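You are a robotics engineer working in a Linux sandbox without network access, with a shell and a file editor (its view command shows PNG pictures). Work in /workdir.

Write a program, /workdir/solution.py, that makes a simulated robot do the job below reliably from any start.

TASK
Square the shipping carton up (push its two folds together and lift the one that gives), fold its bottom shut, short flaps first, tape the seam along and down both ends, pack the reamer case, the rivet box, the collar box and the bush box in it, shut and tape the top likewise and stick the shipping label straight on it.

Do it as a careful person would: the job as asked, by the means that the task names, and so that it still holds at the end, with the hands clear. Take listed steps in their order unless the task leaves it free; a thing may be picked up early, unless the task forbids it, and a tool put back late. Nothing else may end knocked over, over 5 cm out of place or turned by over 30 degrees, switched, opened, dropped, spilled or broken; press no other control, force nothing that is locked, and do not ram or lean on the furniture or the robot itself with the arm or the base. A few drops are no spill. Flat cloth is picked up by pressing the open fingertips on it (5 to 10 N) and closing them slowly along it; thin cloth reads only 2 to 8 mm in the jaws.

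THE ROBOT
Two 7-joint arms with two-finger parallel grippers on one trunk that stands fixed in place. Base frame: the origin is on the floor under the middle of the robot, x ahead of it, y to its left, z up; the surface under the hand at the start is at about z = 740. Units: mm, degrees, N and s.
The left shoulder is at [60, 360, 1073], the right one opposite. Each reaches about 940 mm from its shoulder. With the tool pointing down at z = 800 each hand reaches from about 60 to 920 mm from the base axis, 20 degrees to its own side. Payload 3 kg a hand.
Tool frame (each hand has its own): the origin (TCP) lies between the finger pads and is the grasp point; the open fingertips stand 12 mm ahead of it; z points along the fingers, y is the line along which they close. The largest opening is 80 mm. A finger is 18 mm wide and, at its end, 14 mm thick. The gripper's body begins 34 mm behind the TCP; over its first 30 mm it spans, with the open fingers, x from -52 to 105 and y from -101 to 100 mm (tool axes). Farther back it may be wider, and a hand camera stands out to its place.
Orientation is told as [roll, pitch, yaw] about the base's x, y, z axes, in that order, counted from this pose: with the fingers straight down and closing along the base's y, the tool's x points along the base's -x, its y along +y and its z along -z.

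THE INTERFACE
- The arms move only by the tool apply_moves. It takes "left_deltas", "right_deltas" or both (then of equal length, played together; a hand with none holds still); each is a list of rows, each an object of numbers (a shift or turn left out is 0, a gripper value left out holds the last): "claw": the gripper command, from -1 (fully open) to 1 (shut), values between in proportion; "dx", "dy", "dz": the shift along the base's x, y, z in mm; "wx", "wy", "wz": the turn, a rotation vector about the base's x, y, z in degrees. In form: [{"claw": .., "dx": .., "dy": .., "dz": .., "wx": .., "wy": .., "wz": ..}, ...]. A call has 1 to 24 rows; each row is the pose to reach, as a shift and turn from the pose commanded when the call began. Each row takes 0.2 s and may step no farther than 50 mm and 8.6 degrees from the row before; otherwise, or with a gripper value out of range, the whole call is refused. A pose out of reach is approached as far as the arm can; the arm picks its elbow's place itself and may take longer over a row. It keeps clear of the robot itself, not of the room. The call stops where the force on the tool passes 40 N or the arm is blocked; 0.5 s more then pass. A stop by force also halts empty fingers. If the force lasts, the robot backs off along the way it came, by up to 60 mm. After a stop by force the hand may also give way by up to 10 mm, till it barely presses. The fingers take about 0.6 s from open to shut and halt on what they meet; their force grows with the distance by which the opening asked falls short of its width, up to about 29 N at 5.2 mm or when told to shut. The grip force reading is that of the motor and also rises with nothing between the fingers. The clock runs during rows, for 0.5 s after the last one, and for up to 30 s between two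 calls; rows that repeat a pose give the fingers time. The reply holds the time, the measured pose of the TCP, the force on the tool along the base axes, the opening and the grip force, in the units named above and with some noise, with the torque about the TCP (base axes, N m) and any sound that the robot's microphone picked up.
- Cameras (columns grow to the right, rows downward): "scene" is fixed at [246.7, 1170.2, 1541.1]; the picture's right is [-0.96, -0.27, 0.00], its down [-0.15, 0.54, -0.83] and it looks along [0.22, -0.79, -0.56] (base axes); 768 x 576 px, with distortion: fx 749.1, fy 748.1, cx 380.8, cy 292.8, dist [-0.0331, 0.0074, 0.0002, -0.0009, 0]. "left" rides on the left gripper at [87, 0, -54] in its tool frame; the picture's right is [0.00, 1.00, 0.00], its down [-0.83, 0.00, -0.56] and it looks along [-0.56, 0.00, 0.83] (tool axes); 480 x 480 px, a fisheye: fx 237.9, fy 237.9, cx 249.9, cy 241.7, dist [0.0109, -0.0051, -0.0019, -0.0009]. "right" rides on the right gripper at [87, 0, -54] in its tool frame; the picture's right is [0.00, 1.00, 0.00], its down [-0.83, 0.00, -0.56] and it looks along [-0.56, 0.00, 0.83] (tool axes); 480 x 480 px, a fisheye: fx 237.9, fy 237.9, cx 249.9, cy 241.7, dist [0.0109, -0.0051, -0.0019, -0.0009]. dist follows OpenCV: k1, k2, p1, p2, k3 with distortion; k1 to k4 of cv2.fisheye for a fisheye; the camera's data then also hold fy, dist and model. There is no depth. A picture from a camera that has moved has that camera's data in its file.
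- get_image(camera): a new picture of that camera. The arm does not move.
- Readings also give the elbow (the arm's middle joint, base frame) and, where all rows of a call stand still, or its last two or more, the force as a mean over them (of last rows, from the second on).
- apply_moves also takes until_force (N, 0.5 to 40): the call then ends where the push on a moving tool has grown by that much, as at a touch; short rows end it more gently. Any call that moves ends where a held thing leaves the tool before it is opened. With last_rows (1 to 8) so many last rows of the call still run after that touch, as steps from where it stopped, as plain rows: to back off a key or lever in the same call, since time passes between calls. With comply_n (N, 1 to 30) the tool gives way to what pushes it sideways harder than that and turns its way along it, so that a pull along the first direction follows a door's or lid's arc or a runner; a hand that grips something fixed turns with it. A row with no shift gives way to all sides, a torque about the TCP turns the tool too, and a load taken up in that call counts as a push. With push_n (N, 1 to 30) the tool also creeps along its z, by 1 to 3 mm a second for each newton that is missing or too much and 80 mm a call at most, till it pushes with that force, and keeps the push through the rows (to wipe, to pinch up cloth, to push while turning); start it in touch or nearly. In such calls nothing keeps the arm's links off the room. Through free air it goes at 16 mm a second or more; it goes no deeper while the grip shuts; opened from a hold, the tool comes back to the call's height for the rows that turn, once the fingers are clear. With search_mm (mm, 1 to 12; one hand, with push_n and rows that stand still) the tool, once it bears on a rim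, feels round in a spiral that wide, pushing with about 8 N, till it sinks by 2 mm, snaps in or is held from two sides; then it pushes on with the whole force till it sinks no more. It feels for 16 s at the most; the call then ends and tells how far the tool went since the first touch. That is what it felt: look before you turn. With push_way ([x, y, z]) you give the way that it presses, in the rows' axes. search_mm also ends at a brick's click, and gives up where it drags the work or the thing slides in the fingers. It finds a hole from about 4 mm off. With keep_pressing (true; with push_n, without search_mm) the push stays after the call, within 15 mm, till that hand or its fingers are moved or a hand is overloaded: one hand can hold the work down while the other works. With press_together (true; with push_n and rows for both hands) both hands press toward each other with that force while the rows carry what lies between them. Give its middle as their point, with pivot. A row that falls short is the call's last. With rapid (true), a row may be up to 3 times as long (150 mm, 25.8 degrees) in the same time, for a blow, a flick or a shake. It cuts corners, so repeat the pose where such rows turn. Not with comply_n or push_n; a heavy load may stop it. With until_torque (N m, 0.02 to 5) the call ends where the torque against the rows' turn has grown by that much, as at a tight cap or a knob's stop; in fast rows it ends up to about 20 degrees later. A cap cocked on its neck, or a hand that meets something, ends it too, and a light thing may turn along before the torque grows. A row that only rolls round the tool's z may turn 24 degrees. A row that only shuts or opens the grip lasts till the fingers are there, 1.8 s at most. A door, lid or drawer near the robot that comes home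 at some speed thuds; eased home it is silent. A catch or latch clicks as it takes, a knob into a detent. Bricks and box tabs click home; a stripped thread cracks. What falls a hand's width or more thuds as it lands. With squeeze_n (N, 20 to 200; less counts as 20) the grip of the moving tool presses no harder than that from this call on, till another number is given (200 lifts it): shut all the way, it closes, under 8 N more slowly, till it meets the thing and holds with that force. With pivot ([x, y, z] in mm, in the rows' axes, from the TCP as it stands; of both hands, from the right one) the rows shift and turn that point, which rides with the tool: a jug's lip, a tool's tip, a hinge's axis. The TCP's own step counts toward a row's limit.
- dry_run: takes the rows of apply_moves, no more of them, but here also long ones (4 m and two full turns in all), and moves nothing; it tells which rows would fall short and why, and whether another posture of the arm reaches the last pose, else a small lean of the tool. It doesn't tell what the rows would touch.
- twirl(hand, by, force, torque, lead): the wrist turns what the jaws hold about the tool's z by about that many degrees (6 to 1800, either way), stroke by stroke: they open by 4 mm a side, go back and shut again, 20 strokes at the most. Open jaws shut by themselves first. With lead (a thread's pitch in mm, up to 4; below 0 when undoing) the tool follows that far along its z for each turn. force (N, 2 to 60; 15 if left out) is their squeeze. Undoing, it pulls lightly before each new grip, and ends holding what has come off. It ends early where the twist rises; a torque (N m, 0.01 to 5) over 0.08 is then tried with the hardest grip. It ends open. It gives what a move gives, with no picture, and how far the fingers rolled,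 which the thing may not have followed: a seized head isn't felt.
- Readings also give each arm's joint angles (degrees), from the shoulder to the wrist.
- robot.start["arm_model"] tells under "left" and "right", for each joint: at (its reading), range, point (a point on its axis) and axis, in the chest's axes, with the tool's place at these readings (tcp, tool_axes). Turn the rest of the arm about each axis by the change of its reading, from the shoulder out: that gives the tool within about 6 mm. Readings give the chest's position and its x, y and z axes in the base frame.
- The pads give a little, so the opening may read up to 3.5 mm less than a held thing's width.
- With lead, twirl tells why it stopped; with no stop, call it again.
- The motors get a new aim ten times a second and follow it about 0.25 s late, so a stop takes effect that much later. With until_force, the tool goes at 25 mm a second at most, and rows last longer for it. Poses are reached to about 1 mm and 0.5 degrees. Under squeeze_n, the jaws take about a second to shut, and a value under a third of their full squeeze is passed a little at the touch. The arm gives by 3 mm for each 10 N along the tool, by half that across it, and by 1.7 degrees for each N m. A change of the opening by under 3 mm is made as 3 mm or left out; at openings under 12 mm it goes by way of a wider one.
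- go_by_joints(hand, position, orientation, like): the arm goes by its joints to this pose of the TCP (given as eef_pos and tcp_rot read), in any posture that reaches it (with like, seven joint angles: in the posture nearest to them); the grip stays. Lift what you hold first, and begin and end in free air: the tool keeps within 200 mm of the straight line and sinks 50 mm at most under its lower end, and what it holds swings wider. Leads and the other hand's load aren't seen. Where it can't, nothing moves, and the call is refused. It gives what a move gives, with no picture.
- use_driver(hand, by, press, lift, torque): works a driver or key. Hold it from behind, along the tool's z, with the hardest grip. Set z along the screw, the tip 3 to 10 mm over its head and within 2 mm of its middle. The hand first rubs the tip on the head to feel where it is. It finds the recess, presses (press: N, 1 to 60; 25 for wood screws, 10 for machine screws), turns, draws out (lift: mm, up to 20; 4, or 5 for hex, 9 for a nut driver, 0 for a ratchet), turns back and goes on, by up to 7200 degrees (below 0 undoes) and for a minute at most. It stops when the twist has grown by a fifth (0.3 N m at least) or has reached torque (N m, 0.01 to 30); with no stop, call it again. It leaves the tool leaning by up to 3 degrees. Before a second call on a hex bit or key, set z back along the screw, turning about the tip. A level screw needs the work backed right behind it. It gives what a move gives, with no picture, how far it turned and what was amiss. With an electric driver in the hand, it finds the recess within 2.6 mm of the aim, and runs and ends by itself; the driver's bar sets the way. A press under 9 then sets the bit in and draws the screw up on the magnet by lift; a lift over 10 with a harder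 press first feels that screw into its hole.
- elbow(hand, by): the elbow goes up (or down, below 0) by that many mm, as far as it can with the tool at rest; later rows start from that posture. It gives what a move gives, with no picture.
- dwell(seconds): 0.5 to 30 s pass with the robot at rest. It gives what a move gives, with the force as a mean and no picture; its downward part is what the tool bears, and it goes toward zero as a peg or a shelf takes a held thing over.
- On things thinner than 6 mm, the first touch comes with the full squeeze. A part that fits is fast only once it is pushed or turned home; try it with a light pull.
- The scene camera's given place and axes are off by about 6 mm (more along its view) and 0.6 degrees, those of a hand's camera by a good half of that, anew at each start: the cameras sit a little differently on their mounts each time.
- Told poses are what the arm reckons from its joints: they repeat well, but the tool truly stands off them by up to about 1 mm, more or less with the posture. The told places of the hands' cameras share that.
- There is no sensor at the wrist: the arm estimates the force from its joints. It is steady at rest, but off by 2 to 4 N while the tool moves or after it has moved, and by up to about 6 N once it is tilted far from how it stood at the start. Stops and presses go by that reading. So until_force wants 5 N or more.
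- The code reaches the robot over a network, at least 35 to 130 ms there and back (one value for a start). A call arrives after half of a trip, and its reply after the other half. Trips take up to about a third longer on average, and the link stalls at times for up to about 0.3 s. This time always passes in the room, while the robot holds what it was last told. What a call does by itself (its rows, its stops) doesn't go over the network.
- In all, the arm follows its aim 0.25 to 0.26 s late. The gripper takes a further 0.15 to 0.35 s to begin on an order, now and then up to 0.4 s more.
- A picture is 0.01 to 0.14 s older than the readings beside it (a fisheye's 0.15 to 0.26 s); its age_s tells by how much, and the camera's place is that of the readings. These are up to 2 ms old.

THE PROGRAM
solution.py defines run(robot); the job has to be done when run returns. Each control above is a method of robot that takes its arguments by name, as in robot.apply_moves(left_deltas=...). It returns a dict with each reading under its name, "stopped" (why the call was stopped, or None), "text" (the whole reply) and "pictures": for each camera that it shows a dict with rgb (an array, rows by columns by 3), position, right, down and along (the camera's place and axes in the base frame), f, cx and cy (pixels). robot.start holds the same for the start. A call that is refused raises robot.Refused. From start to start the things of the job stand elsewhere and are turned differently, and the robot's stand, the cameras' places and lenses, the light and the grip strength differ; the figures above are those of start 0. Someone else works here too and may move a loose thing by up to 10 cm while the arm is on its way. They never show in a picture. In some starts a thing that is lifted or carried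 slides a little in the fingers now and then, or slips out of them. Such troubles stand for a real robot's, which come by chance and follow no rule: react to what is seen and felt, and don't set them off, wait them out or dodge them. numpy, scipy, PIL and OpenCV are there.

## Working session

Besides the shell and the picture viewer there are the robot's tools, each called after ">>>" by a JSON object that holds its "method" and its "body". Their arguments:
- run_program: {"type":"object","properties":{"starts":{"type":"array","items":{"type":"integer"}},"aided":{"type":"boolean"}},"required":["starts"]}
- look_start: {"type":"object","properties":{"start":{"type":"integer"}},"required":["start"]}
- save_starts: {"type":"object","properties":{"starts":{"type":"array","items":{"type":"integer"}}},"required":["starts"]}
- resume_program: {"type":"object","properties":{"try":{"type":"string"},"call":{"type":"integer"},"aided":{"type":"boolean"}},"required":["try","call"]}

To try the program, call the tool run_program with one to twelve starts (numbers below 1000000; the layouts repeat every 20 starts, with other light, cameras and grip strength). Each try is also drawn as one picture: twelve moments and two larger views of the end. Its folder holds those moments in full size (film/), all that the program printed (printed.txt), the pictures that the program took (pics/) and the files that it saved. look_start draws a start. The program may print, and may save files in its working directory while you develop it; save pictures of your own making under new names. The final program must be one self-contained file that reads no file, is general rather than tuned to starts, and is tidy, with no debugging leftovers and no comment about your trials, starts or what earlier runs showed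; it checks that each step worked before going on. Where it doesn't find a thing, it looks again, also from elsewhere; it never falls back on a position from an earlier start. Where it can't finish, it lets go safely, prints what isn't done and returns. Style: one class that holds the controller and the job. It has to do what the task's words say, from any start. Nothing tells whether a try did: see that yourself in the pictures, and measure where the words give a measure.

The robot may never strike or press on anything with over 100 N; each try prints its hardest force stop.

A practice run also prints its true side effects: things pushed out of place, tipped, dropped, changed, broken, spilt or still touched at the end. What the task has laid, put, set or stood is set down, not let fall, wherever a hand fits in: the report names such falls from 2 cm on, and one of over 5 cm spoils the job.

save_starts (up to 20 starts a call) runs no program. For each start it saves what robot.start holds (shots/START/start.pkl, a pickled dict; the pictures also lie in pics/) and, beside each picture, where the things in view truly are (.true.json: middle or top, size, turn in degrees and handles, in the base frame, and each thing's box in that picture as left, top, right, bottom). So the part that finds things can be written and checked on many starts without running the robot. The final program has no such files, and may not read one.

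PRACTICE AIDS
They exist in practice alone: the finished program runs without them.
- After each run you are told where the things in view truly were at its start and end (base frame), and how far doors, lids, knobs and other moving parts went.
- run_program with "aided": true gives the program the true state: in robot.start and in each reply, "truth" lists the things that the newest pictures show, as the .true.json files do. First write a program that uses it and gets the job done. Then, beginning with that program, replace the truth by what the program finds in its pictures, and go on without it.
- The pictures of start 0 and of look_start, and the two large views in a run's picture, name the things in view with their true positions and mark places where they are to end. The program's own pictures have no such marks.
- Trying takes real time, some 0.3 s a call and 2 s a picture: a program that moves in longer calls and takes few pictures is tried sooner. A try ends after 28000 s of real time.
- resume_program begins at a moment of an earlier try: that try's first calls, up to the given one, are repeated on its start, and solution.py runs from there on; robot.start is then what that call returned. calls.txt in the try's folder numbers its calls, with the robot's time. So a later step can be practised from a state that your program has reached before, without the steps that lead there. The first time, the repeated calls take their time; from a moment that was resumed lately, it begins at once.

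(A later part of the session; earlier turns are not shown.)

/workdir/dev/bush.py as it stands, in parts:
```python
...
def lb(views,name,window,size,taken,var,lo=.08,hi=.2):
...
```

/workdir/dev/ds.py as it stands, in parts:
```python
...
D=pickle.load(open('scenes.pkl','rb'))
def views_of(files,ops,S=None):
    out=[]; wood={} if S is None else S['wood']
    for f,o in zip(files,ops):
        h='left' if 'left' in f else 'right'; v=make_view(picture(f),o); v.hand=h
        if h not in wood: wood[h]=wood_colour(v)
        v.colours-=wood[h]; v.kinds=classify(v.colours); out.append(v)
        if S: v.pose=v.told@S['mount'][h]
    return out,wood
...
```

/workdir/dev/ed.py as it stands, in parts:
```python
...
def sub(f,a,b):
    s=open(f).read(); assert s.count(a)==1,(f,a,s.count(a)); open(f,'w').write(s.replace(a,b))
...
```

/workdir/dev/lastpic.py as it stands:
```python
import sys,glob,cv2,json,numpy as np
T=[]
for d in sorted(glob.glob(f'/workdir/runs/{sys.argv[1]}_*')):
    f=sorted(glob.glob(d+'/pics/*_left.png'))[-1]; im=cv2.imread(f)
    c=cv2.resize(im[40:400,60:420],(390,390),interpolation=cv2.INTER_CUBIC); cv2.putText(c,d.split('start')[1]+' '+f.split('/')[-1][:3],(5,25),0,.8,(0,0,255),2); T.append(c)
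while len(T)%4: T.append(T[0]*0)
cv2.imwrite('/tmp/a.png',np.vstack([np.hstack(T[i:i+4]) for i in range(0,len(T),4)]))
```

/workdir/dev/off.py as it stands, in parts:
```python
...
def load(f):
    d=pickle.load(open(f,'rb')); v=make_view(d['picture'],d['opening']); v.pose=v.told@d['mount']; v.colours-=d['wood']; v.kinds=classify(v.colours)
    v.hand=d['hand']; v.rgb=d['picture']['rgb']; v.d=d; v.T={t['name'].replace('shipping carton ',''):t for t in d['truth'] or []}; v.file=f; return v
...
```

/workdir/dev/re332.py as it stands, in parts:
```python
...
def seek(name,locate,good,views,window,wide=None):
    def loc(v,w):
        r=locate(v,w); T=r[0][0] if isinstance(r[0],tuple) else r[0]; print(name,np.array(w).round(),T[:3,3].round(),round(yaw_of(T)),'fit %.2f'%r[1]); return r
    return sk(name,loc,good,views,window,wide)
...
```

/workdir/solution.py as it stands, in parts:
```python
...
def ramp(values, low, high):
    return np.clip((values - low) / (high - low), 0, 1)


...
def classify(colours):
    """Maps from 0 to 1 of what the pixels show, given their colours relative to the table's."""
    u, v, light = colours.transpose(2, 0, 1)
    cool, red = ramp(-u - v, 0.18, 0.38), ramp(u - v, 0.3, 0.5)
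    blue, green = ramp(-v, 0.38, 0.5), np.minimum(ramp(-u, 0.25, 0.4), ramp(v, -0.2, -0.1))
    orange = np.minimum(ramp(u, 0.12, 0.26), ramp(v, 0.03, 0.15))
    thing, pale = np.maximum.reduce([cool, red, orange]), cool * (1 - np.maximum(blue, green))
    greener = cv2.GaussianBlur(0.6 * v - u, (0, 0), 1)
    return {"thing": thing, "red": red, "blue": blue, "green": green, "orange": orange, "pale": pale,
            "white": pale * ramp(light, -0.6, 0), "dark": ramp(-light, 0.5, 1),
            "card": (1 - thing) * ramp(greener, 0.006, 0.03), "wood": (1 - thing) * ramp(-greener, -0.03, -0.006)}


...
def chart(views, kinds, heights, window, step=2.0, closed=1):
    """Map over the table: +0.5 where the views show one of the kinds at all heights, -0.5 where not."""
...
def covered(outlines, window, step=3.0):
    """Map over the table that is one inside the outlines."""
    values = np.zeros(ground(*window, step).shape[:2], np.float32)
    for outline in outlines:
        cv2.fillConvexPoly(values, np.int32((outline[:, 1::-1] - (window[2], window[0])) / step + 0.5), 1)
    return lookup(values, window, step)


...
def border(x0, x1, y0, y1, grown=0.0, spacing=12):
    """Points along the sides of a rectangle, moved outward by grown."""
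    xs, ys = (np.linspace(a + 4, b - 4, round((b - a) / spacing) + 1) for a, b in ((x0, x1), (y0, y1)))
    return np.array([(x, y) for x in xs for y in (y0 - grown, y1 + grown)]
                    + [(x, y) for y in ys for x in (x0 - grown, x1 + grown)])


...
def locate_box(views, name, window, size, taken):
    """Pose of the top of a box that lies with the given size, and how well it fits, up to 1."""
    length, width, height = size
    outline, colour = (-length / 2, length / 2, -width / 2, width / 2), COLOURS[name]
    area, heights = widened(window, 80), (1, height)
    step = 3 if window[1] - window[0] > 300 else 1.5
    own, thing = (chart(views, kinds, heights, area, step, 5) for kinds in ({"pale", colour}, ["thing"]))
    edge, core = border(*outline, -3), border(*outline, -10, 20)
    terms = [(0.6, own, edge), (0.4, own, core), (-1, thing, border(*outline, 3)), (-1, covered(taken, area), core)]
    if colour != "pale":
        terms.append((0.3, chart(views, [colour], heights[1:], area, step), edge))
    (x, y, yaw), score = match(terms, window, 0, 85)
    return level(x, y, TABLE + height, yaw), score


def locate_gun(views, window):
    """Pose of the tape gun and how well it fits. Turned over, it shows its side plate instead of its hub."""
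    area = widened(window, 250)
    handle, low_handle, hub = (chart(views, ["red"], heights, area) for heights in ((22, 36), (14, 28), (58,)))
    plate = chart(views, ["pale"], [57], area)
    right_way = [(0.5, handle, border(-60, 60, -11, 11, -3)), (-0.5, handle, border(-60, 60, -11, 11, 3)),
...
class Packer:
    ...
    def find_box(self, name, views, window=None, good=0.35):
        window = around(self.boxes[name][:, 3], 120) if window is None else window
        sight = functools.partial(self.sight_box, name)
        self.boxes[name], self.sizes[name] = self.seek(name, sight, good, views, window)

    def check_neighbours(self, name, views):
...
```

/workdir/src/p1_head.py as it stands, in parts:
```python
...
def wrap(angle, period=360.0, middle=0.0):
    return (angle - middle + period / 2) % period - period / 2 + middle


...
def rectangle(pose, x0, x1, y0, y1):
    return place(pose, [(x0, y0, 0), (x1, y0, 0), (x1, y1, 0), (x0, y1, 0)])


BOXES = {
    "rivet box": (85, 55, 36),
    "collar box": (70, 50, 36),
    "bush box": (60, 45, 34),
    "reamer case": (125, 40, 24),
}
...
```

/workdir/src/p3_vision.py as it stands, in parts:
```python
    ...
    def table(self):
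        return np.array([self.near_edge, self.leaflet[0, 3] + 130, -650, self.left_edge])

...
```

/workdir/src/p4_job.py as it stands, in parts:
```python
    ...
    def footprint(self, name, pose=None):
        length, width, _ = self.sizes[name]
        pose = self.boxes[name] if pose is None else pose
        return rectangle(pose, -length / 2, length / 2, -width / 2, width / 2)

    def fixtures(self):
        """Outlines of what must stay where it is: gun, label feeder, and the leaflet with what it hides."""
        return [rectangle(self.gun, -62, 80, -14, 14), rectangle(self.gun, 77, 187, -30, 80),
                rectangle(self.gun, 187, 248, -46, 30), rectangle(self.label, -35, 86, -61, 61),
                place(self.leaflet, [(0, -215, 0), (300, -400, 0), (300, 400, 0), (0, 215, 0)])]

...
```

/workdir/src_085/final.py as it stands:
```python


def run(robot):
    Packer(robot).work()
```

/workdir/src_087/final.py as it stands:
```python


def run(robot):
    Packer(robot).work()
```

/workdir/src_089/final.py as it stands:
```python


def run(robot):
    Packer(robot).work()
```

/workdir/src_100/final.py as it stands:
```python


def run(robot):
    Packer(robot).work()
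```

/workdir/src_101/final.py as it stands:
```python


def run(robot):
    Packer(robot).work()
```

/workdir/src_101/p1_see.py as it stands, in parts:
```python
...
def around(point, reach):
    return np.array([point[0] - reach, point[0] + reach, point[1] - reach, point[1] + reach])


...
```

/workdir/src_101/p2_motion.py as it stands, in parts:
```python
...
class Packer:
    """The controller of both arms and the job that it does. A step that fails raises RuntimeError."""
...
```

```bash
cd /workdir/dev; ls ../runs/*/v_*.pkl 2>/dev/null | awk -F/ '{print $3}' | uniq -c | tail -40 | tr '\n' ' '; ls ../runs/*/v_*.pkl | awk -F/ '{print $4}' | sed -E 's/v_[0-9]+_//' | sort | uniq -c | sort -rn | head -30; cat > bush2.py <<'E'
from bush import *
for f in sorted(glob.glob('/tmp/ds/*.pkl'),reverse=True)[:13]+['/tmp/ds/099_start252.pkl']:
    S=pickle.load(open(f,'rb')); d=D[S['k']]
    s=Packer.__new__(Packer); s.__dict__.update(d); s.sizes=dict(BOXES)
    V,_=views_of(S['files'][:6],[0,0,80,80,80,80],S); T=d['boxes']['bush box']
    taken=s.fixtures()+[s.footprint(n) for n in('rivet box','collar box')]
    w=s.table()+(0,-100,350,0); o=[]
    for var in '0B':
        a,fa=lb(V,'bush box',around(T[:,3],30),BOXES['bush box'],[],var)
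        b,fb=lb(V,'bush box',w,BOXES['bush box'],taken+[rectangle(T,-60,60,-60,60)],var)
        o.append('| %s %s %.2f false %s %.2f'%(var,a.round(1),fa,b[:2].round(),fb))
    print(S['run'],*o,flush=True)
E
time OMP_NUM_THREADS=1 timeout 100 python3 bush2.py
```

```text
    164 096_start237      66 096_start238      18 098_start222      66 099_start241      66 099_start242      68 099_start247      86 099_start248      79 099_start249      64 099_start251      74 099_start252      70 099_start253      72 099_start254      66 099_start255      87 099_start256      94 099_start257      78 100_start260      72 100_start263      81 100_start264      68 100_start265      70 100_start266      72 100_start270      88 100_start274      76 100_start277      68 100_start278      64 100_start279      80 100_start281      82 100_start282     137 103_start303     135 103_start304     108 103_start305     143 103_start308     130 103_start311     111 103_start315     168 103_start316     111 103_start317     120 103_start318     106 103_start319     109 104_start303     131 104_start304     126 104_start317    1927 find_carton_left.pkl
   1907 find_carton_right.pkl
    971 gun_grip_right.pkl
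    923 hover_left.pkl
    730 look_over_right.pkl
    730 look_over_left.pkl
    647 hover_gun_right.pkl
    518 pack_left.pkl
    385 set_aside_left.pkl
    320 mishap_right.pkl
    320 mishap_left.pkl
    249 slide_flat_right.pkl
    249 slide_flat_left.pkl
    222 take_label_right.pkl
    171 make_room_right.pkl
    171 make_room_left.pkl
     99 lay_label_right.pkl
     83 press_label_left.pkl
     32 drop_right.pkl
     27 press_label_right.pkl
     24 lay_right.pkl
     16 drop_left.pkl
     15 lay_left.pkl
     15 find_box_left.pkl
      9 held_left.pkl
      8 drag_left.pkl
      6 inside_left.pkl
      4 packed_left.pkl
      4 find_flat_right.pkl
      4 find_flat_left.pkl
105_start339 | 0 [336.7 394.3 -40. ] 0.49 false [580. 278.] 0.07 | B [336.4 395.  -40.6] 0.81 false [293. 479.] 0.32
105_start338 | 0 [468.2 249.8 -94. ] 0.80 false [201.  14.] 0.10 | B [468.9 249.8 -94.6] 0.90 false [201. 412.] 0.18
105_start337 | 0 [540.5 222.2  17.6] 0.82 false [197.   1.] 0.11 | B [540.2 222.2  17. ] 0.90 false [198. 377.] 0.25
105_start336 | 0 [418.  327.6  83. ] 0.57 false [313. 476.] 0.09 | B [418.  327.4  83. ] 0.78 false [304.  78.] 0.20
105_start335 | 0 [553.2 155.1   4.6] 0.77 false [201. 521.] 0.09 | B [552.9 155.3   5. ] 0.89 false [201. 467.] 0.20
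105_start334 | 0 [327.7 257.9 -54. ] 0.52 false [194. -20.] 0.15 | B [328.2 257.9 -54. ] 0.86 false [196. 412.] 0.25
105_start333 | 0 [390.8 193.  -14.4] 0.61 false [493. 206.] 0.09 | B [391.3 193.3 -14. ] 0.84 false [199. 457.] 0.20
105_start332 | 0 [344.7 -14.    4.9] 0.19 false [302.  88.] 0.05 | B [346.  -12.9   3.8] 0.55 false [309. 425.] 0.11
105_start331 | 0 [646.8 154.1 -19.4] 0.52 false [350. 466.] 0.09 | B [647.6 154.  -20. ] 0.80 false [353. 367.] 0.19
105_start330 | 0 [423.7 372.5   0. ] 0.64 false [298. 560.] 0.10 | B [424.2 371.8  -1.6] 0.85 false [352. 534.] 0.31
102_start319 | 0 [337.5 397.3 -40.6] 0.54 false [596. 283.] 0.05 | B [337.5 397.6 -41.3] 0.86 false [365. 490.] 0.18
102_start318 | 0 [468.  249.5 -94. ] 0.79 false [207. 476.] 0.08 | B [468.5 249.5 -94.6] 0.90 false [201. 464.] 0.12
102_start312 | 0 [346.8 -14.4   4.4] 0.31 false [303. 421.] 0.08 | B [348.7 -14.1   3.8] 0.66 false [315. 425.] 0.13
099_start252 | 0 [348.7 -14.1   3. ] 0.24 false [302. 417.] 0.09 | B [351.5 -12.6   4.4] 0.62 false [302. 411.] 0.14
real	0m27.113s
user	0m26.582s
sys	0m0.216s
```

```bash
cd /workdir/dev; pkill -f ds.py; cat > bush3.py <<'E'
from bush import *
import random
part=int(sys.argv[1])
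fs=sorted(glob.glob('/workdir/runs/*/v_*_hover_left.pkl')+glob.glob('/workdir/runs/*/v_*_set_aside_left.pkl'),reverse=True)[part::2]
t0=time.time(); R=[]
for f in fs:
    if time.time()-t0>35: break
    d=pickle.load(open(f,'rb')); T={t['name']:t for t in d['truth'] or []}
    if 'bush box' not in T: continue
    t=T['bush box']; c=np.array(t.get('middle') or t.get('top')); 
    if np.linalg.norm(np.array(d['picture']['position'])[:2]-c[:2])>130 or c[2]>775 or np.array(d['picture']['position'])[2]>1000: continue
    v=load(f); o=[]
    if abs(c[2]-757)>2: 
        for var in '0B':
            r=[lb([v],'bush box',around(c,40),[BOXES['bush box'][a] for a in od],[],var) for od in((0,1,2),(0,2,1),(1,2,0))]
            o.append('%s %s'%(var,np.array([x[1] for x in r])))
        print('TUMBLED',f[14:],c,*o); continue
    for var in '0B':
        r=[lb([v],'bush box',around(c,30),[BOXES['bush box'][a] for a in od],[],var) for od in((0,1,2),(0,2,1),(1,2,0))]
        a,fa=r[0]; yaw=t['turn'] if np.isscalar(t['turn']) else t['turn'][-1]
        o+=[np.linalg.norm(a[:2]-c[:2]),abs(wrap(a[2]-yaw,180)),fa,fa+.1-max(r[1][1],r[2][1])]
    R.append(o); print(f[14:],np.array(o))
R=np.array(R); print(len(R),'mean',R.mean(0),'\nmax',R.max(0),'\nmin',R.min(0))
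E
python3 -c "
import pickle,glob
d=pickle.load(open(sorted(glob.glob('/workdir/runs/104*/v_*_hover_left.pkl'))[0],'rb')); print([t for t in d['truth'] if 'bush' in t['name']])"; export OMP_NUM_THREADS=1; python3 bush3.py 0 > /tmp/o0 2>&1 & python3 bush3.py 1 > /tmp/o1 2>&1; wait; tail -40 /tmp/o0; tail -40 /tmp/o1
```

```text
[{'name': 'bush box', 'centre': [592.0, 274.0, 757.0], 'size': [60.0, 45.0, 34.0], 'yaw': 96.0, 'tilt': 0, 'foot_top_z': [740.0, 774.0]}]
Traceback (most recent call last):
  File "/workdir/dev/bush3.py", line 11, in <module>
    if np.linalg.norm(np.array(d['picture']['position'])[:2]-c[:2])>130 or c[2]>775 or np.array(d['picture']['position'])[2]>1000: continue
                                                             ~^^^^
IndexError: too many indices for array: array is 0-dimensional, but 1 were indexed
Traceback (most recent call last):
  File "/workdir/dev/bush3.py", line 11, in <module>
    if np.linalg.norm(np.array(d['picture']['position'])[:2]-c[:2])>130 or c[2]>775 or np.array(d['picture']['position'])[2]>1000: continue
                                                             ~^^^^
IndexError: too many indices for array: array is 0-dimensional, but 1 were indexed
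```

```bash
cd /workdir/dev; sed -i "s/c=np.array(t.get('middle') or t.get('top'));/c=np.array(t['centre']);/; s/yaw=t\['turn'\] if np.isscalar(t\['turn'\]) else t\['turn'\]\[-1\]/yaw=t['yaw']/" bush3.py; export OMP_NUM_THREADS=1; python3 bush3.py 0 > /tmp/o0 2>&1 & python3 bush3.py 1 > /tmp/o1 2>&1; wait; tail -40 /tmp/o0; tail -40 /tmp/o1
```

```text
072_start68/v_079_set_aside_left.pkl [6.13 0.96 0.51 0.14 3.32 0.   0.56 0.13]
072_start68/v_067_set_aside_left.pkl [0.32 0.   0.88 0.36 0.8  0.   0.9  0.35]
072_start68/v_036_hover_left.pkl [1.49 0.24 0.52 0.31 2.39 1.04 0.62 0.32]
072_start47/v_024_set_aside_left.pkl [0.72 1.   0.58 0.17 0.86 0.68 0.87 0.34]
072_start46/v_215_hover_left.pkl [1.29 0.64 0.82 0.17 1.72 0.   0.91 0.19]
072_start46/v_027_hover_left.pkl [1.24 0.04 0.75 0.3  1.55 0.04 0.9  0.36]
072_start46/v_015_hover_left.pkl [3.49 0.04 0.57 0.23 2.32 0.04 0.87 0.18]
072_start42/v_490_hover_left.pkl [2.   0.64 0.64 0.18 2.03 0.   0.91 0.19]
072_start42/v_036_hover_left.pkl [47.91 80.64  0.13  0.09 47.91 80.64  0.13  0.09]
058_start48/v_057_set_aside_left.pkl [7.33 1.6  0.39 0.16 2.08 0.   0.52 0.16]
058_start48/v_045_set_aside_left.pkl [2.13 0.   0.88 0.34 2.13 0.   0.9  0.31]
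058_start48/v_015_hover_left.pkl [2.37 0.4  0.78 0.31 2.15 0.4  0.91 0.33]
058_start41/v_228_hover_left.pkl [2.03 0.04 0.84 0.19 2.37 0.28 0.9  0.21]
058_start23/v_048_set_aside_left.pkl [0.68 0.   0.52 0.2  0.45 0.96 0.66 0.23]
058_start23/v_024_set_aside_left.pkl [1.7  0.   0.82 0.33 1.7  0.   0.9  0.32]
053_start35/v_036_set_aside_left.pkl [1.24 0.   0.89 0.34 1.24 0.   0.9  0.31]
053_start34/v_220_hover_left.pkl [2.32 0.   0.81 0.17 2.45 0.   0.9  0.2 ]
053_start34/v_036_set_aside_left.pkl [2.57 0.   0.79 0.2  2.37 0.   0.91 0.19]
053_start23/v_048_set_aside_left.pkl [1.   1.6  0.5  0.16 1.29 0.32 0.66 0.23]
053_start23/v_024_set_aside_left.pkl [2.15 0.   0.84 0.34 2.15 0.   0.91 0.34]
052_start35/v_036_set_aside_left.pkl [1.29 0.   0.89 0.33 1.24 0.   0.9  0.3 ]
052_start34/v_036_set_aside_left.pkl [2.06 0.   0.79 0.21 1.29 0.   0.91 0.2 ]
052_start23/v_048_set_aside_left.pkl [0.32 0.64 0.49 0.14 0.86 0.   0.66 0.23]
052_start23/v_024_set_aside_left.pkl [1.7  0.   0.82 0.33 1.94 0.64 0.91 0.32]
052_start21/v_036_set_aside_left.pkl [2.58 0.36 0.72 0.19 2.27 1.   0.82 0.17]
051_start38/v_084_set_aside_left.pkl [3.34 0.   0.77 0.1  3.54 0.   0.78 0.1 ]
051_start38/v_049_hover_left.pkl [40.94 16.96  0.13  0.08 41.42 16.64  0.13  0.08]
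051_start38/v_024_set_aside_left.pkl [2.7  0.   0.73 0.33 2.68 0.   0.9  0.36]
051_start34/v_056_set_aside_left.pkl [1.4  0.64 0.71 0.31 1.4  0.   0.9  0.35]
051_start34/v_027_hover_left.pkl [1.16 0.64 0.8  0.33 0.8  0.   0.9  0.36]
051_start34/v_015_hover_left.pkl [2.38 0.4  0.71 0.23 2.51 0.4  0.89 0.22]
051_start33/v_326_hover_left.pkl [2.08 0.   0.75 0.16 1.92 0.32 0.89 0.18]
051_start33/v_024_set_aside_left.pkl [1.32 0.32 0.73 0.3  1.83 0.64 0.89 0.36]
051_start23/v_241_hover_left.pkl [1.2  0.64 0.84 0.16 1.44 0.64 0.9  0.17]
051_start23/v_015_hover_left.pkl [1.7  0.64 0.8  0.31 1.49 0.   0.9  0.31]
048_start37/v_056_set_aside_left.pkl [0.64 0.32 0.8  0.36 0.79 0.64 0.91 0.37]
048_start37/v_034_set_aside_left.pkl [2.76 0.   0.75 0.31 2.61 0.   0.91 0.37]
191 mean [4.6  4.12 0.68 0.22 3.86 3.7  0.81 0.24] 
max [48.56 89.    0.89  0.39 48.65 88.4   0.92  0.42] 
min [0.32 0.   0.11 0.06 0.32 0.   0.11 0.07]
078_start54/v_027_hover_left.pkl [1.71 0.   0.85 0.21 2.45 0.   0.9  0.21]
078_start54/v_015_hover_left.pkl [4.21 0.   0.74 0.22 3.81 0.   0.91 0.19]
078_start53/v_221_hover_left.pkl [0.98 0.   0.86 0.16 0.98 0.   0.9  0.18]
078_start53/v_027_hover_left.pkl [0.93 0.64 0.86 0.36 1.13 0.64 0.9  0.36]
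078_start53/v_015_hover_left.pkl [16.99 88.08  0.11  0.07  2.72  6.72  0.19  0.07]
078_start52/v_284_hover_left.pkl [0.87 0.   0.8  0.19 0.68 0.   0.91 0.22]
078_start52/v_272_hover_left.pkl [0.86 0.36 0.82 0.35 1.16 0.04 0.9  0.37]
078_start52/v_202_hover_left.pkl [0.86 0.36 0.66 0.19 0.86 0.36 0.91 0.2 ]
078_start49/v_226_hover_left.pkl [1.2  0.64 0.66 0.18 1.12 0.64 0.9  0.19]
078_start45/v_024_set_aside_left.pkl [21.68 87.28  0.22  0.16 21.46 84.4   0.25  0.16]
078_start42/v_206_hover_left.pkl [1.24 0.   0.65 0.17 1.24 0.   0.91 0.18]
078_start42/v_039_hover_left.pkl [41.02 80.96  0.13  0.09 41.02 80.96  0.13  0.09]
078_start41/v_212_hover_left.pkl [2.48 0.6  0.77 0.18 2.52 0.04 0.9  0.2 ]
078_start41/v_015_hover_left.pkl [2.15 0.36 0.37 0.15 2.58 0.04 0.48 0.14]
075_start59/v_205_hover_left.pkl [2.27 0.   0.69 0.16 1.94 0.   0.91 0.17]
075_start59/v_182_hover_left.pkl [2.61 1.   0.7  0.15 2.27 0.36 0.9  0.17]
075_start56/v_179_hover_left.pkl [1.16 0.68 0.67 0.18 0.93 0.36 0.9  0.2 ]
075_start51/v_181_hover_left.pkl [0.87 0.   0.84 0.18 0.68 0.   0.91 0.2 ]
075_start51/v_015_hover_left.pkl [1.44 0.04 0.73 0.29 1.42 0.36 0.9  0.37]
075_start49/v_376_hover_left.pkl [2.57 1.08 0.6  0.15 2.57 0.04 0.9  0.17]
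075_start49/v_139_hover_left.pkl [ 3.86  0.04  0.63 -0.06  2.19  0.04  0.79  0.07]
075_start47/v_221_hover_left.pkl [2.61 1.   0.66 0.17 2.45 0.36 0.9  0.18]
075_start45/v_048_set_aside_left.pkl [16.32  0.56  0.18  0.13 10.18 10.24  0.22  0.14]
075_start45/v_024_set_aside_left.pkl [22.3  85.36  0.22  0.16 21.52 84.24  0.25  0.16]
072_start68/v_375_hover_left.pkl [0.36 1.28 0.71 0.16 0.32 0.64 0.91 0.17]
072_start68/v_058_hover_left.pkl [1.94 0.28 0.51 0.31 2.15 0.04 0.63 0.33]
072_start68/v_015_hover_left.pkl [1.24 0.4  0.82 0.33 1.29 0.24 0.91 0.34]
072_start50/v_186_hover_left.pkl [2.64 1.04 0.6  0.19 2.8  0.4  0.82 0.21]
072_start46/v_060_set_aside_left.pkl [1.29 0.   0.72 0.38 1.29 0.   0.91 0.44]
072_start46/v_036_set_aside_left.pkl [1.44 0.   0.74 0.29 2.15 0.   0.9  0.36]
072_start45/v_048_set_aside_left.pkl [30.47  3.28  0.16  0.12  9.93 10.24  0.2   0.13]
072_start45/v_024_set_aside_left.pkl [22.29 85.2   0.22  0.16 10.54  2.96  0.26  0.17]
072_start42/v_015_hover_left.pkl [ 3.05 72.24  0.11  0.08  1.91  2.64  0.36  0.18]
058_start48/v_036_hover_left.pkl [2.   0.04 0.79 0.31 1.71 0.04 0.91 0.32]
058_start41/v_068_set_aside_left.pkl [2.51 0.04 0.82 0.24 1.86 0.04 0.91 0.23]
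058_start41/v_015_hover_left.pkl [2.02 0.28 0.36 0.14 2.11 0.6  0.47 0.14]
058_start40/v_196_hover_left.pkl [1.2  0.04 0.62 0.19 1.2  0.04 0.89 0.2 ]
207 mean [5.52 6.36 0.64 0.2  4.09 4.79 0.76 0.22] 
max [47.26 88.12  0.89  0.38 46.35 89.64  0.91  0.44] 
min [ 0.    0.    0.11 -0.06  0.32  0.    0.12  0.06]
```

```bash
cd /workdir/dev; grep -h TUMBLED /tmp/o0 /tmp/o1 | head -20; cp -r ../src ../src_105; python3 - <<'E'
from ed import *
sub(S,'''            "white": pale * ramp(light, -0.6, 0), "dark": ramp(-light, 0.5, 1),
''','''            "greyish": ramp(-u - v, 0.08, 0.2), "white": pale * ramp(light, -0.6, 0), "dark": ramp(-light, 0.5, 1),
''')
sub(S,'''    own, thing = (chart(views, kinds, heights, area, step, 5) for kinds in ({"pale", colour}, ["thing"]))
    edge, core = border(*outline, -3), border(*outline, -10, 20)
    terms = [(0.6, own, edge), (0.4, own, core), (-1, thing, border(*outline, 3)), (-1, covered(taken, area), core)]
    if colour != "pale":
        terms.append((0.3, chart(views, [colour], heights[1:], area, step), edge))
''','''    edge, core = border(*outline, -3), border(*outline, -10, 20)
    terms = [(-1, chart(views, ["thing"], heights, area, step, 5), border(*outline, 3)),
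             (-1, covered(taken, area), core)]
    if colour == "pale":  # the sides of a pale box take on some of the table's colour
        top, body = chart(views, ["pale"], [height], area, step, 5), chart(views, ["greyish"], heights, area, step, 5)

        def own(points):
            return np.minimum(top(points), body(points)) - 0.08
    else:
        own = chart(views, ["pale", colour], heights, area, step, 5)
        terms.append((0.3, chart(views, [colour], [height], area, step), edge))
    terms += [(0.6, own, edge), (0.4, own, core)]
''')
sub(V,'''        self.boxes[name], self.sizes[name] = self.seek(name, sight, good, views, window)
''','''        self.boxes[name], self.sizes[name] = self.seek(name, sight, good, views, window, self.table() + (0, 0, 250, 0))
''')
E
cd ../src; cat p[1-4]*.py final.py > ../solution.py; awk 'length>120' ../solution.py; cd ../dev; OMP_NUM_THREADS=1 python3 re332.py 2>&1 | tail -14; cat ../runs/105_start337/printed.txt
```

```text
TUMBLED 094_start213/v_283_hover_left.pkl [458. 461. 762.] 0 [0.78 0.88 0.38] B [0.81 0.91 0.41]
  pic 011_right.png
leaflet [ 600  900 -150  200] [795. -76. 740.] 0 fit 0.49
flat carton [ 412.  750. -300.  350.] [ 585. -151.  740.] -109 fit 0.58
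tape gun [ 332.  650. -620. -150.] [ 409. -517.  769.] 1 fit 0.54
label [ 520  900 -560 -120] [ 736. -413.  815.] 21 fit 0.50
rivet box [ 312.  825. -300.  416.] [495. 198. 776.] -6 fit 0.53
collar box [ 312.  825. -300.  416.] [671.  76. 776.] -40 fit 0.60
bush box [ 312.  825. -300.  416.] [346. -13. 774.] 5 fit 0.40
reamer case [ 312.  825. -300.  416.] [458. 308. 764.] 18 fit 0.42
312.0 416.0 [560.     0.23] 0.0
rivet box [494.71 197.68 776.  ] 46.52270346924393 8.5
collar box [671.31  76.   776.  ] 69.16625777568254 0.0
bush box [345.51 -13.12 774.  ] 75.36000000000001 11.159999999999997
reamer case [457.71 307.52 764.  ] 35.38000687916493 14.399999999999999
Trouble: stopped in row 1 (left hand): the force on the tool passed its limit at 40 N (the readings are from after the stop)
Trouble: stopped in row 3 (left hand): the held thing left the tool
Trouble: the fingers missed the reamer case
Trouble: stopped in row 4 (left hand): the held thing left the tool
Trouble: stopped in row 4 (left hand): the held thing left the tool
The carton is packed, taped and labelled.
```

```bash
cd /workdir; python3 dev/lastpic.py 105; cp /tmp/a.png /tmp/e105.png; sed -n '/def pack(/,/def shut_top/p' solution.py | head -90
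```

```text
    def pack(self, name):
        """Lower a box into the carton, the hand's body between the short flaps or over the long ones."""
        if name not in self.boxes:
            return
        _, point, camera, pitch = PACKED[name]
        above = tool((*point[:2], 165), -Z, camera) @ turn(Y, pitch)
        self.park("right")
        if name in self.tumbled:
            self.travel(left=self.carton @ above, opening=80, hold=1)
            if seen_inside(*self.look("left"), self.carton, name) > 25:
                print(f"Not done as asked: the {name} fell into the carton instead of being set down.")
                del self.boxes[name]
                return
            self.find_box(name, self.look_over(*OUTLOOKS[1]), self.table())
        for _ in range(5):
            grasp = self.hover(name, True)
            if grasp:
                break
            self.set_aside(name)
        require(grasp, f"there is no room to grasp the {name}")
        self.pick(name, grasp)
        over = self.carton @ above
        pose = shift(0, 0, point[2] - 165 + self.sizes[name][2] - BOXES[name][2]) @ over
        self.bring_over(over)
        self.move(left=pose, mm=5, hold=1, until_force=12)
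        require(self.aim["left"][2, 3] < pose[2, 3] + 12, f"the {name} does not go into the carton")
        self.release("left", 8)
        del self.boxes[name]
        self.move(left=over, mm=20, hold=1)
        pose, _, _, fit = locate_carton(self.look("left"), self.carton, -self.foot, SPREAD, 15)
        if fit < 0.3 or apart(pose, self.carton)[0] > 3 or not self.boxes:
            self.find_carton(SPREAD)

    # ---------------------------------------------------------------- labelling

    @staticmethod
    def at_edge(origin, pitch, x, z):
        """Tool that points along x of a frame and down by pitch, one finger over the other."""
        along = np.array([cos(pitch), 0, -sin(pitch)])
        return origin @ tool(np.array([x, 0, z]) - 12 * along, along, -Y)

    def take_label(self):
        """Pinch the end of the label that stands out from the feeder and peel it off."""
        def at(x, z):
            return self.at_edge(self.label, 57, x, z)

        for _ in range(5):
            before = self.label
            self.travel(right=self.label @ tool((-30, 0, 140), -Z, -X), opening=40, hold=1)
            self.find_label(self.look("right"), around(before[:, 3], 120))
            if apart(before, self.label)[0] < 25:
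                break
        self.go_by_joints("right", at(-55, 130), ELBOW_OUT)
        self.move(right=at(-55, 3), mm=20)
        self.move(right=at(-31, 3), mm=4, until_force=10)
        self.move(right=at(-27, 15.5), mm=3, hold=1)
        for opening in (28, 20, 12, 0):
            self.grip("right", opening, 3)
        self.move(right=[at(-26, 33), at(-12, 72), at(-8, 130)], mm=6, hold=1)
        _, still_there = locate_label(self.look("right"), around(self.label[:, 3], 20))
        require(still_there < 0.3, "the label stayed on its feeder")

    def label_place(self):
        return self.carton @ shift(0, 36.5, 52)

    def on_label(self, x, height):
        return self.label_place() @ leaning(rot(Z, 45) @ X, 35, (x, 0, height))

    def pin(self, touching):
        """Bring the left fingertips down to where they should touch the carton's top, and press on it."""
        above = shift(0, 0, 14) @ touching
        self.travel(left=above @ shift(0, 0, -90), opening=20)
        self.move(left=above, mm=15)
        self.move(left=shift(0, 0, -8) @ touching, mm=3, until_force=7)
        self.move(left=shift(0, 0, -4) @ self.aim["left"], hold=2)

    def lay_label(self):
        """Lay the label's free end down until it lies straight, and pin it while the fingers let go."""
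        aim, corner = self.label_place(), self.carton @ leaning(Y, 50, (93, 64, 52))
        for again in (True, True, True, False):
            way = [self.at_edge(aim, *step) for step in ((35, -21, 110), (35, -19, 70), (38, -25, 50), (48, -29, 34))]
            free_end = [place(blend(self.aim["right"], way[0], share), (0, 0, 100)) for share in np.linspace(0, 1, 20)]
            self.travel(right=way[0], height=1090 * (self.off_leaflet(free_end) < 45), hold=2)
            self.move(right=way[1:], mm=5, hold=2)
            self.move(right=self.at_edge(aim, 50, -30, 12), mm=1.5, until_force=5)
            seen, fit = locate_label_end(*self.look("right"), self.label_place())
            far, angle = apart(seen, self.label_place())
            if not again or fit < 0.45 or far < 6 and angle < 1.6:
                break
            self.pin(corner)
```

View /tmp/e105.png

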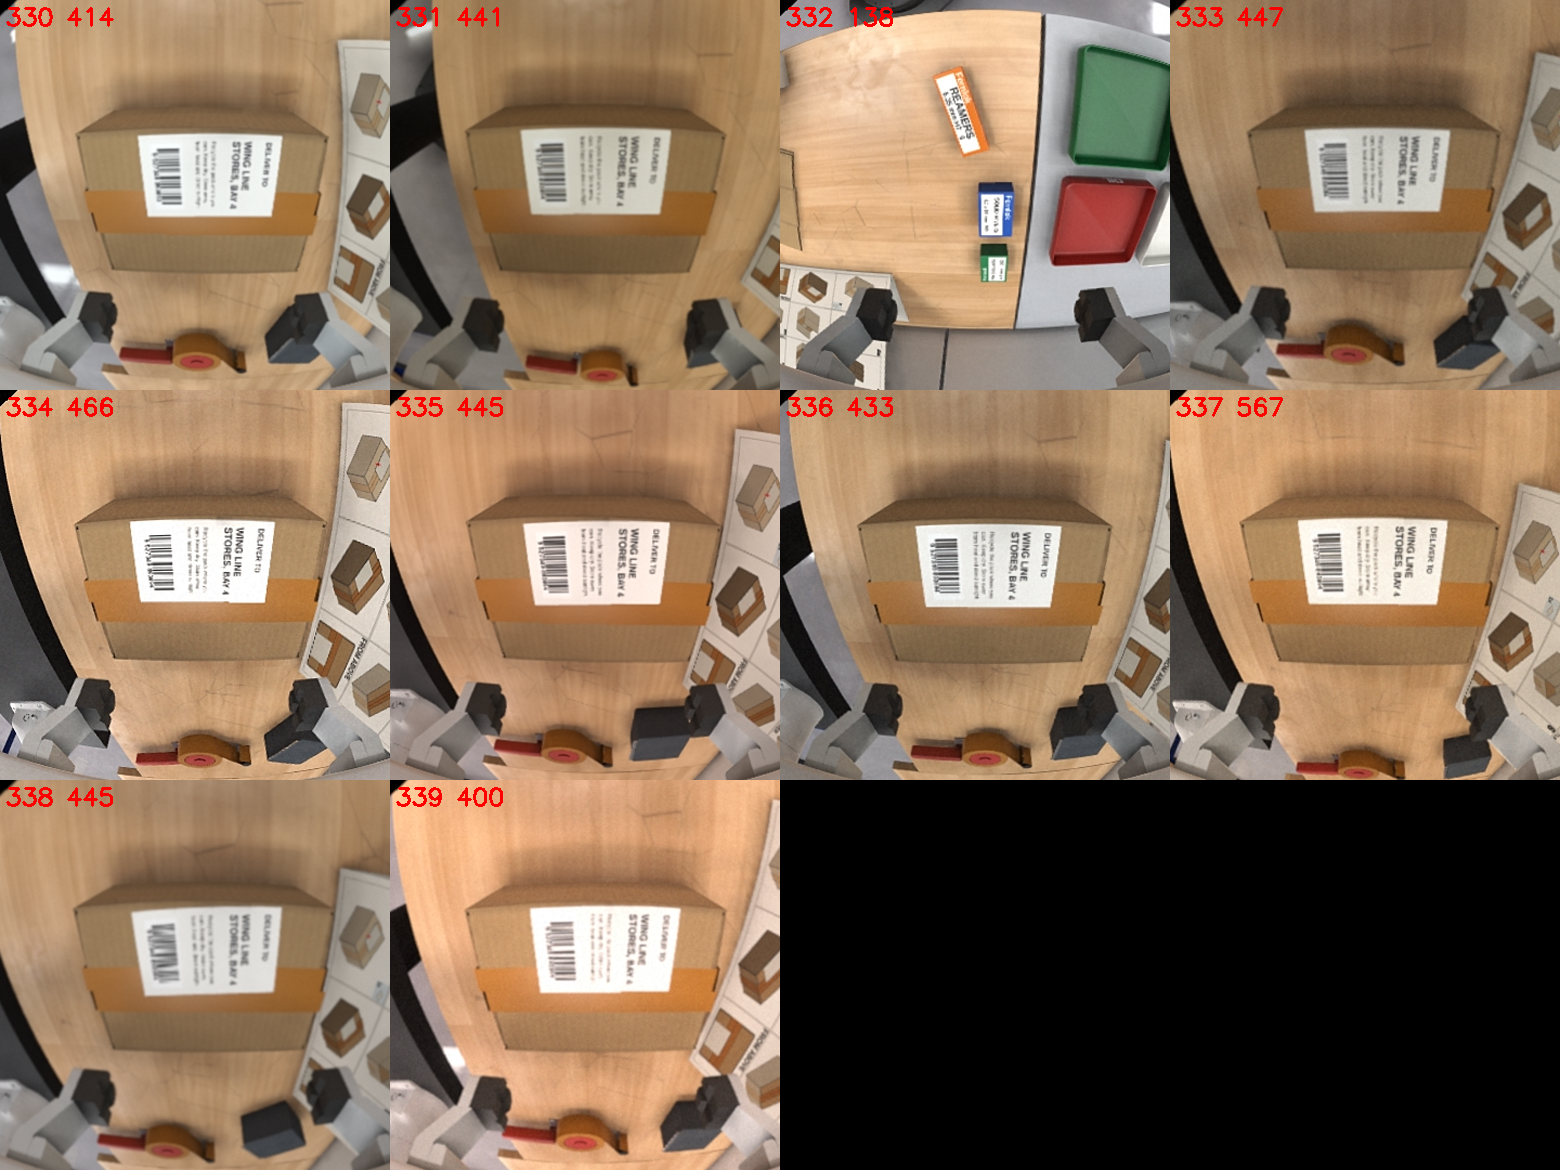

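```bash
cd /workdir; cp solution.py final_106.py; grep -n "dwell" runs/105_start337/calls.txt | head -40 | tr '\n' ';'; echo; sed -n 1,110p runs/105_start337/calls.txt | tr '\n' ';'; echo; ls runs/105_start337/pics | grep png | tr '\n' ' '; sed -n '/def work(/,$p' solution.py; sed -n '/def let_go(/,/def work/p' solution.py
```

```text
32:32 58.5 s dwell;65:65 112.0 s dwell;84:84 141.4 s dwell;144:144 266.5 s dwell;195:195 384.1 s dwell;213:213 417.9 s dwell;224:224 440.9 s dwell;310:310 625.0 s dwell;372:372 744.7 s dwell;418:418 846.5 s dwell;436:436 880.3 s dwell;447:447 903.3 s dwell;
1 2.6 s apply_moves;2 2.7 s get_image;3 2.8 s get_image;4 6.0 s apply_moves;5 6.0 s get_image;6 6.1 s get_image;7 10.9 s apply_moves;8 11.0 s get_image;9 11.1 s get_image;10 25.3 s apply_moves;11 26.2 s go_by_joints;12 26.3 s get_image;13 26.4 s get_image;14 30.1 s apply_moves;15 33.0 s apply_moves;16 33.1 s get_image;17 35.6 s apply_moves;18 37.5 s apply_moves;19 39.3 s apply_moves;20 40.5 s apply_moves;21 42.6 s apply_moves;22 44.4 s apply_moves;23 46.0 s apply_moves;24 47.4 s apply_moves;25 47.4 s get_image;26 49.5 s apply_moves;27 51.6 s apply_moves;28 51.7 s get_image;29 54.4 s apply_moves;30 56.3 s apply_moves;31 57.4 s apply_moves;32 58.5 s dwell;33 60.0 s apply_moves;34 61.4 s apply_moves;35 62.5 s apply_moves;36 63.3 s apply_moves;37 67.1 s apply_moves;38 68.5 s go_by_joints;39 70.8 s apply_moves;40 71.9 s go_by_joints;41 74.1 s apply_moves;42 75.0 s go_by_joints;43 75.1 s get_image;44 75.2 s get_image;45 78.6 s apply_moves;46 81.1 s apply_moves;47 81.2 s get_image;48 83.9 s apply_moves;49 85.8 s apply_moves;50 88.1 s apply_moves;51 89.3 s apply_moves;52 91.6 s apply_moves;53 93.5 s apply_moves;54 95.0 s apply_moves;55 96.4 s apply_moves;56 96.5 s get_image;57 98.4 s apply_moves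;58 101.7 s apply_moves;59 102.8 s elbow;60 102.9 s get_image;61 105.3 s apply_moves;62 107.9 s apply_moves;63 109.6 s apply_moves;64 110.9 s apply_moves;65 112.0 s dwell;66 113.5 s apply_moves;67 114.9 s apply_moves;68 116.1 s apply_moves;69 116.8 s apply_moves;70 120.0 s apply_moves;71 120.9 s go_by_joints;72 123.2 s apply_moves;73 124.2 s go_by_joints;74 126.5 s apply_moves;75 127.4 s go_by_joints;76 127.5 s get_image;77 127.6 s get_image;78 131.1 s apply_moves;79 134.8 s apply_moves;80 135.9 s elbow;81 135.9 s get_image;82 138.6 s apply_moves;83 140.4 s apply_moves;84 141.4 s dwell;85 143.0 s apply_moves;86 144.4 s apply_moves;87 145.5 s apply_moves;88 146.3 s apply_moves;89 149.8 s apply_moves;90 150.7 s go_by_joints;91 152.9 s apply_moves;92 153.9 s go_by_joints;93 156.1 s apply_moves;94 157.0 s go_by_joints;95 157.1 s get_image;96 157.2 s get_image;97 160.9 s apply_moves;98 164.2 s apply_moves;99 165.1 s elbow;100 165.1 s get_image;101 167.9 s apply_moves;102 170.2 s apply_moves;103 172.0 s apply_moves;104 173.2 s apply_moves;105 176.5 s apply_moves;106 178.3 s apply_moves;107 179.7 s apply_moves;108 181.0 s apply_moves;109 181.1 s get_image;110 183.1 s apply_moves;
000_left.png 000_right.png 000_scene.png 002_left.png 003_right.png 006_left.png 007_right.png 009_left.png 011_right.png 015_left.png 016_right.png 020_left.png 031_left.png 035_left.png 054_left.png 055_right.png 059_left.png 070_left.png 075_left.png 095_left.png 096_right.png 101_left.png 117_left.png 118_right.png 123_left.png 134_left.png 137_left.png 148_left.png 150_left.png 151_right.png 160_left.png 161_right.png 180_left.png 181_right.png 194_left.png 195_right.png 206_left.png 207_right.png 215_left.png 216_right.png 235_left.png 236_right.png 242_right.png 246_right.png 248_right.png 257_right.png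 281_right.png 289_left.png 290_right.png 292_right.png 305_left.png 306_right.png 319_left.png 320_right.png 327_left.png 328_right.png 333_left.png 343_left.png 350_left.png 367_left.png 368_right.png 371_left.png 373_left.png 374_right.png 377_left.png 388_left.png 391_left.png 393_left.png 394_right.png 398_left.png 409_left.png 414_left.png 432_left.png 433_right.png 436_left.png 438_left.png 439_right.png 442_left.png 453_left.png 455_left.png 456_right.png 473_left.png 474_right.png 479_right.png 483_right.png 485_right.png 494_right.png 516_right.png 523_left.png 524_right.png 526_right.png 530_right.png 541_right.png 545_right.png 567_left.png     def work(self):
        plan = self.plan()
        for index, (_, steps) in enumerate(plan):
            try:
                for step in steps:
                    self.attempt(step)
            except Exception:
                print("Not done: " + "; ".join(task for task, _ in plan[index:]))
                return
        print("The carton is packed, taped and labelled.")


def run(robot):
    Packer(robot).work()
    def let_go(self):
        """After a mishap: put down what is still held, open the hands and draw them clear."""
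        self.call("dwell", seconds=0.5)
        for hand, (name, put_down) in list(self.load.items()):
            for way_down in (put_down, put_down, functools.partial(self.lower, hand)):
                    if hand in self.load and self.opening(hand) > 10:
                        self.raise_elbow(hand)
                        self.one(hand, shift(0, 0, max(0, 1000 - self.aim[hand][2, 3])) @ self.aim[hand], mm=20)
                        way_down()
            if self.load.pop(hand, None):
                self.tumbled.add(name)
        for hand in HANDS:
            with contextlib.suppress(RuntimeError, self.robot.Refused):
                self.grip(hand, min(80, self.opening(hand) + 20))
                self.one(hand, self.aim[hand] @ shift(0, 0, -50 * (self.aim[hand][2, 3] < 1020)), mm=15)
        for hand in HANDS:
            with contextlib.suppress(RuntimeError, self.robot.Refused):
                self.travel(**{hand: self.aside(hand, 50)}, height=1040)
            with contextlib.suppress(RuntimeError, self.robot.Refused):
                if self.aim[hand][2, 3] > 850:
                    self.go_by_joints(hand, self.aside(hand, 50), ELBOW_UP)

    def attempt(self, step, tries=6):
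        """Run a step; after a mishap let go, see how the carton stands and try again."""
        before = self.carton, self.foot, self.flaps
        for count in range(1, tries + 1):
            try:
                if count > 1:
                    self.carton, self.foot, self.flaps = before
                    if self.foot:
                        self.find_carton(self.flaps)
                return step()
            except Exception as trouble:
                print(f"Trouble: {trouble}")
                self.let_go()
                if count == tries:
                    raise

    def plan(self):
        return [
            ("square the carton up", [self.survey, self.square]),
            ("fold the bottom shut", [self.stand_up, self.swing_round, self.spread, self.fold]),
            ("tape the bottom", [self.tape, self.stow_gun]),
            ("turn the carton over", [self.lay_down, self.set_upright, self.spread]),
            *((f"pack the {name}", [functools.partial(self.pack, name)]) for name in PACKED),
            ("shut the top", [self.fold]),
            ("tape the top", [self.tape, self.stow_gun]),
            ("stick the label on", [self.stick_label, self.press_label, self.stand_by]),
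        ]

    def work(self):
```

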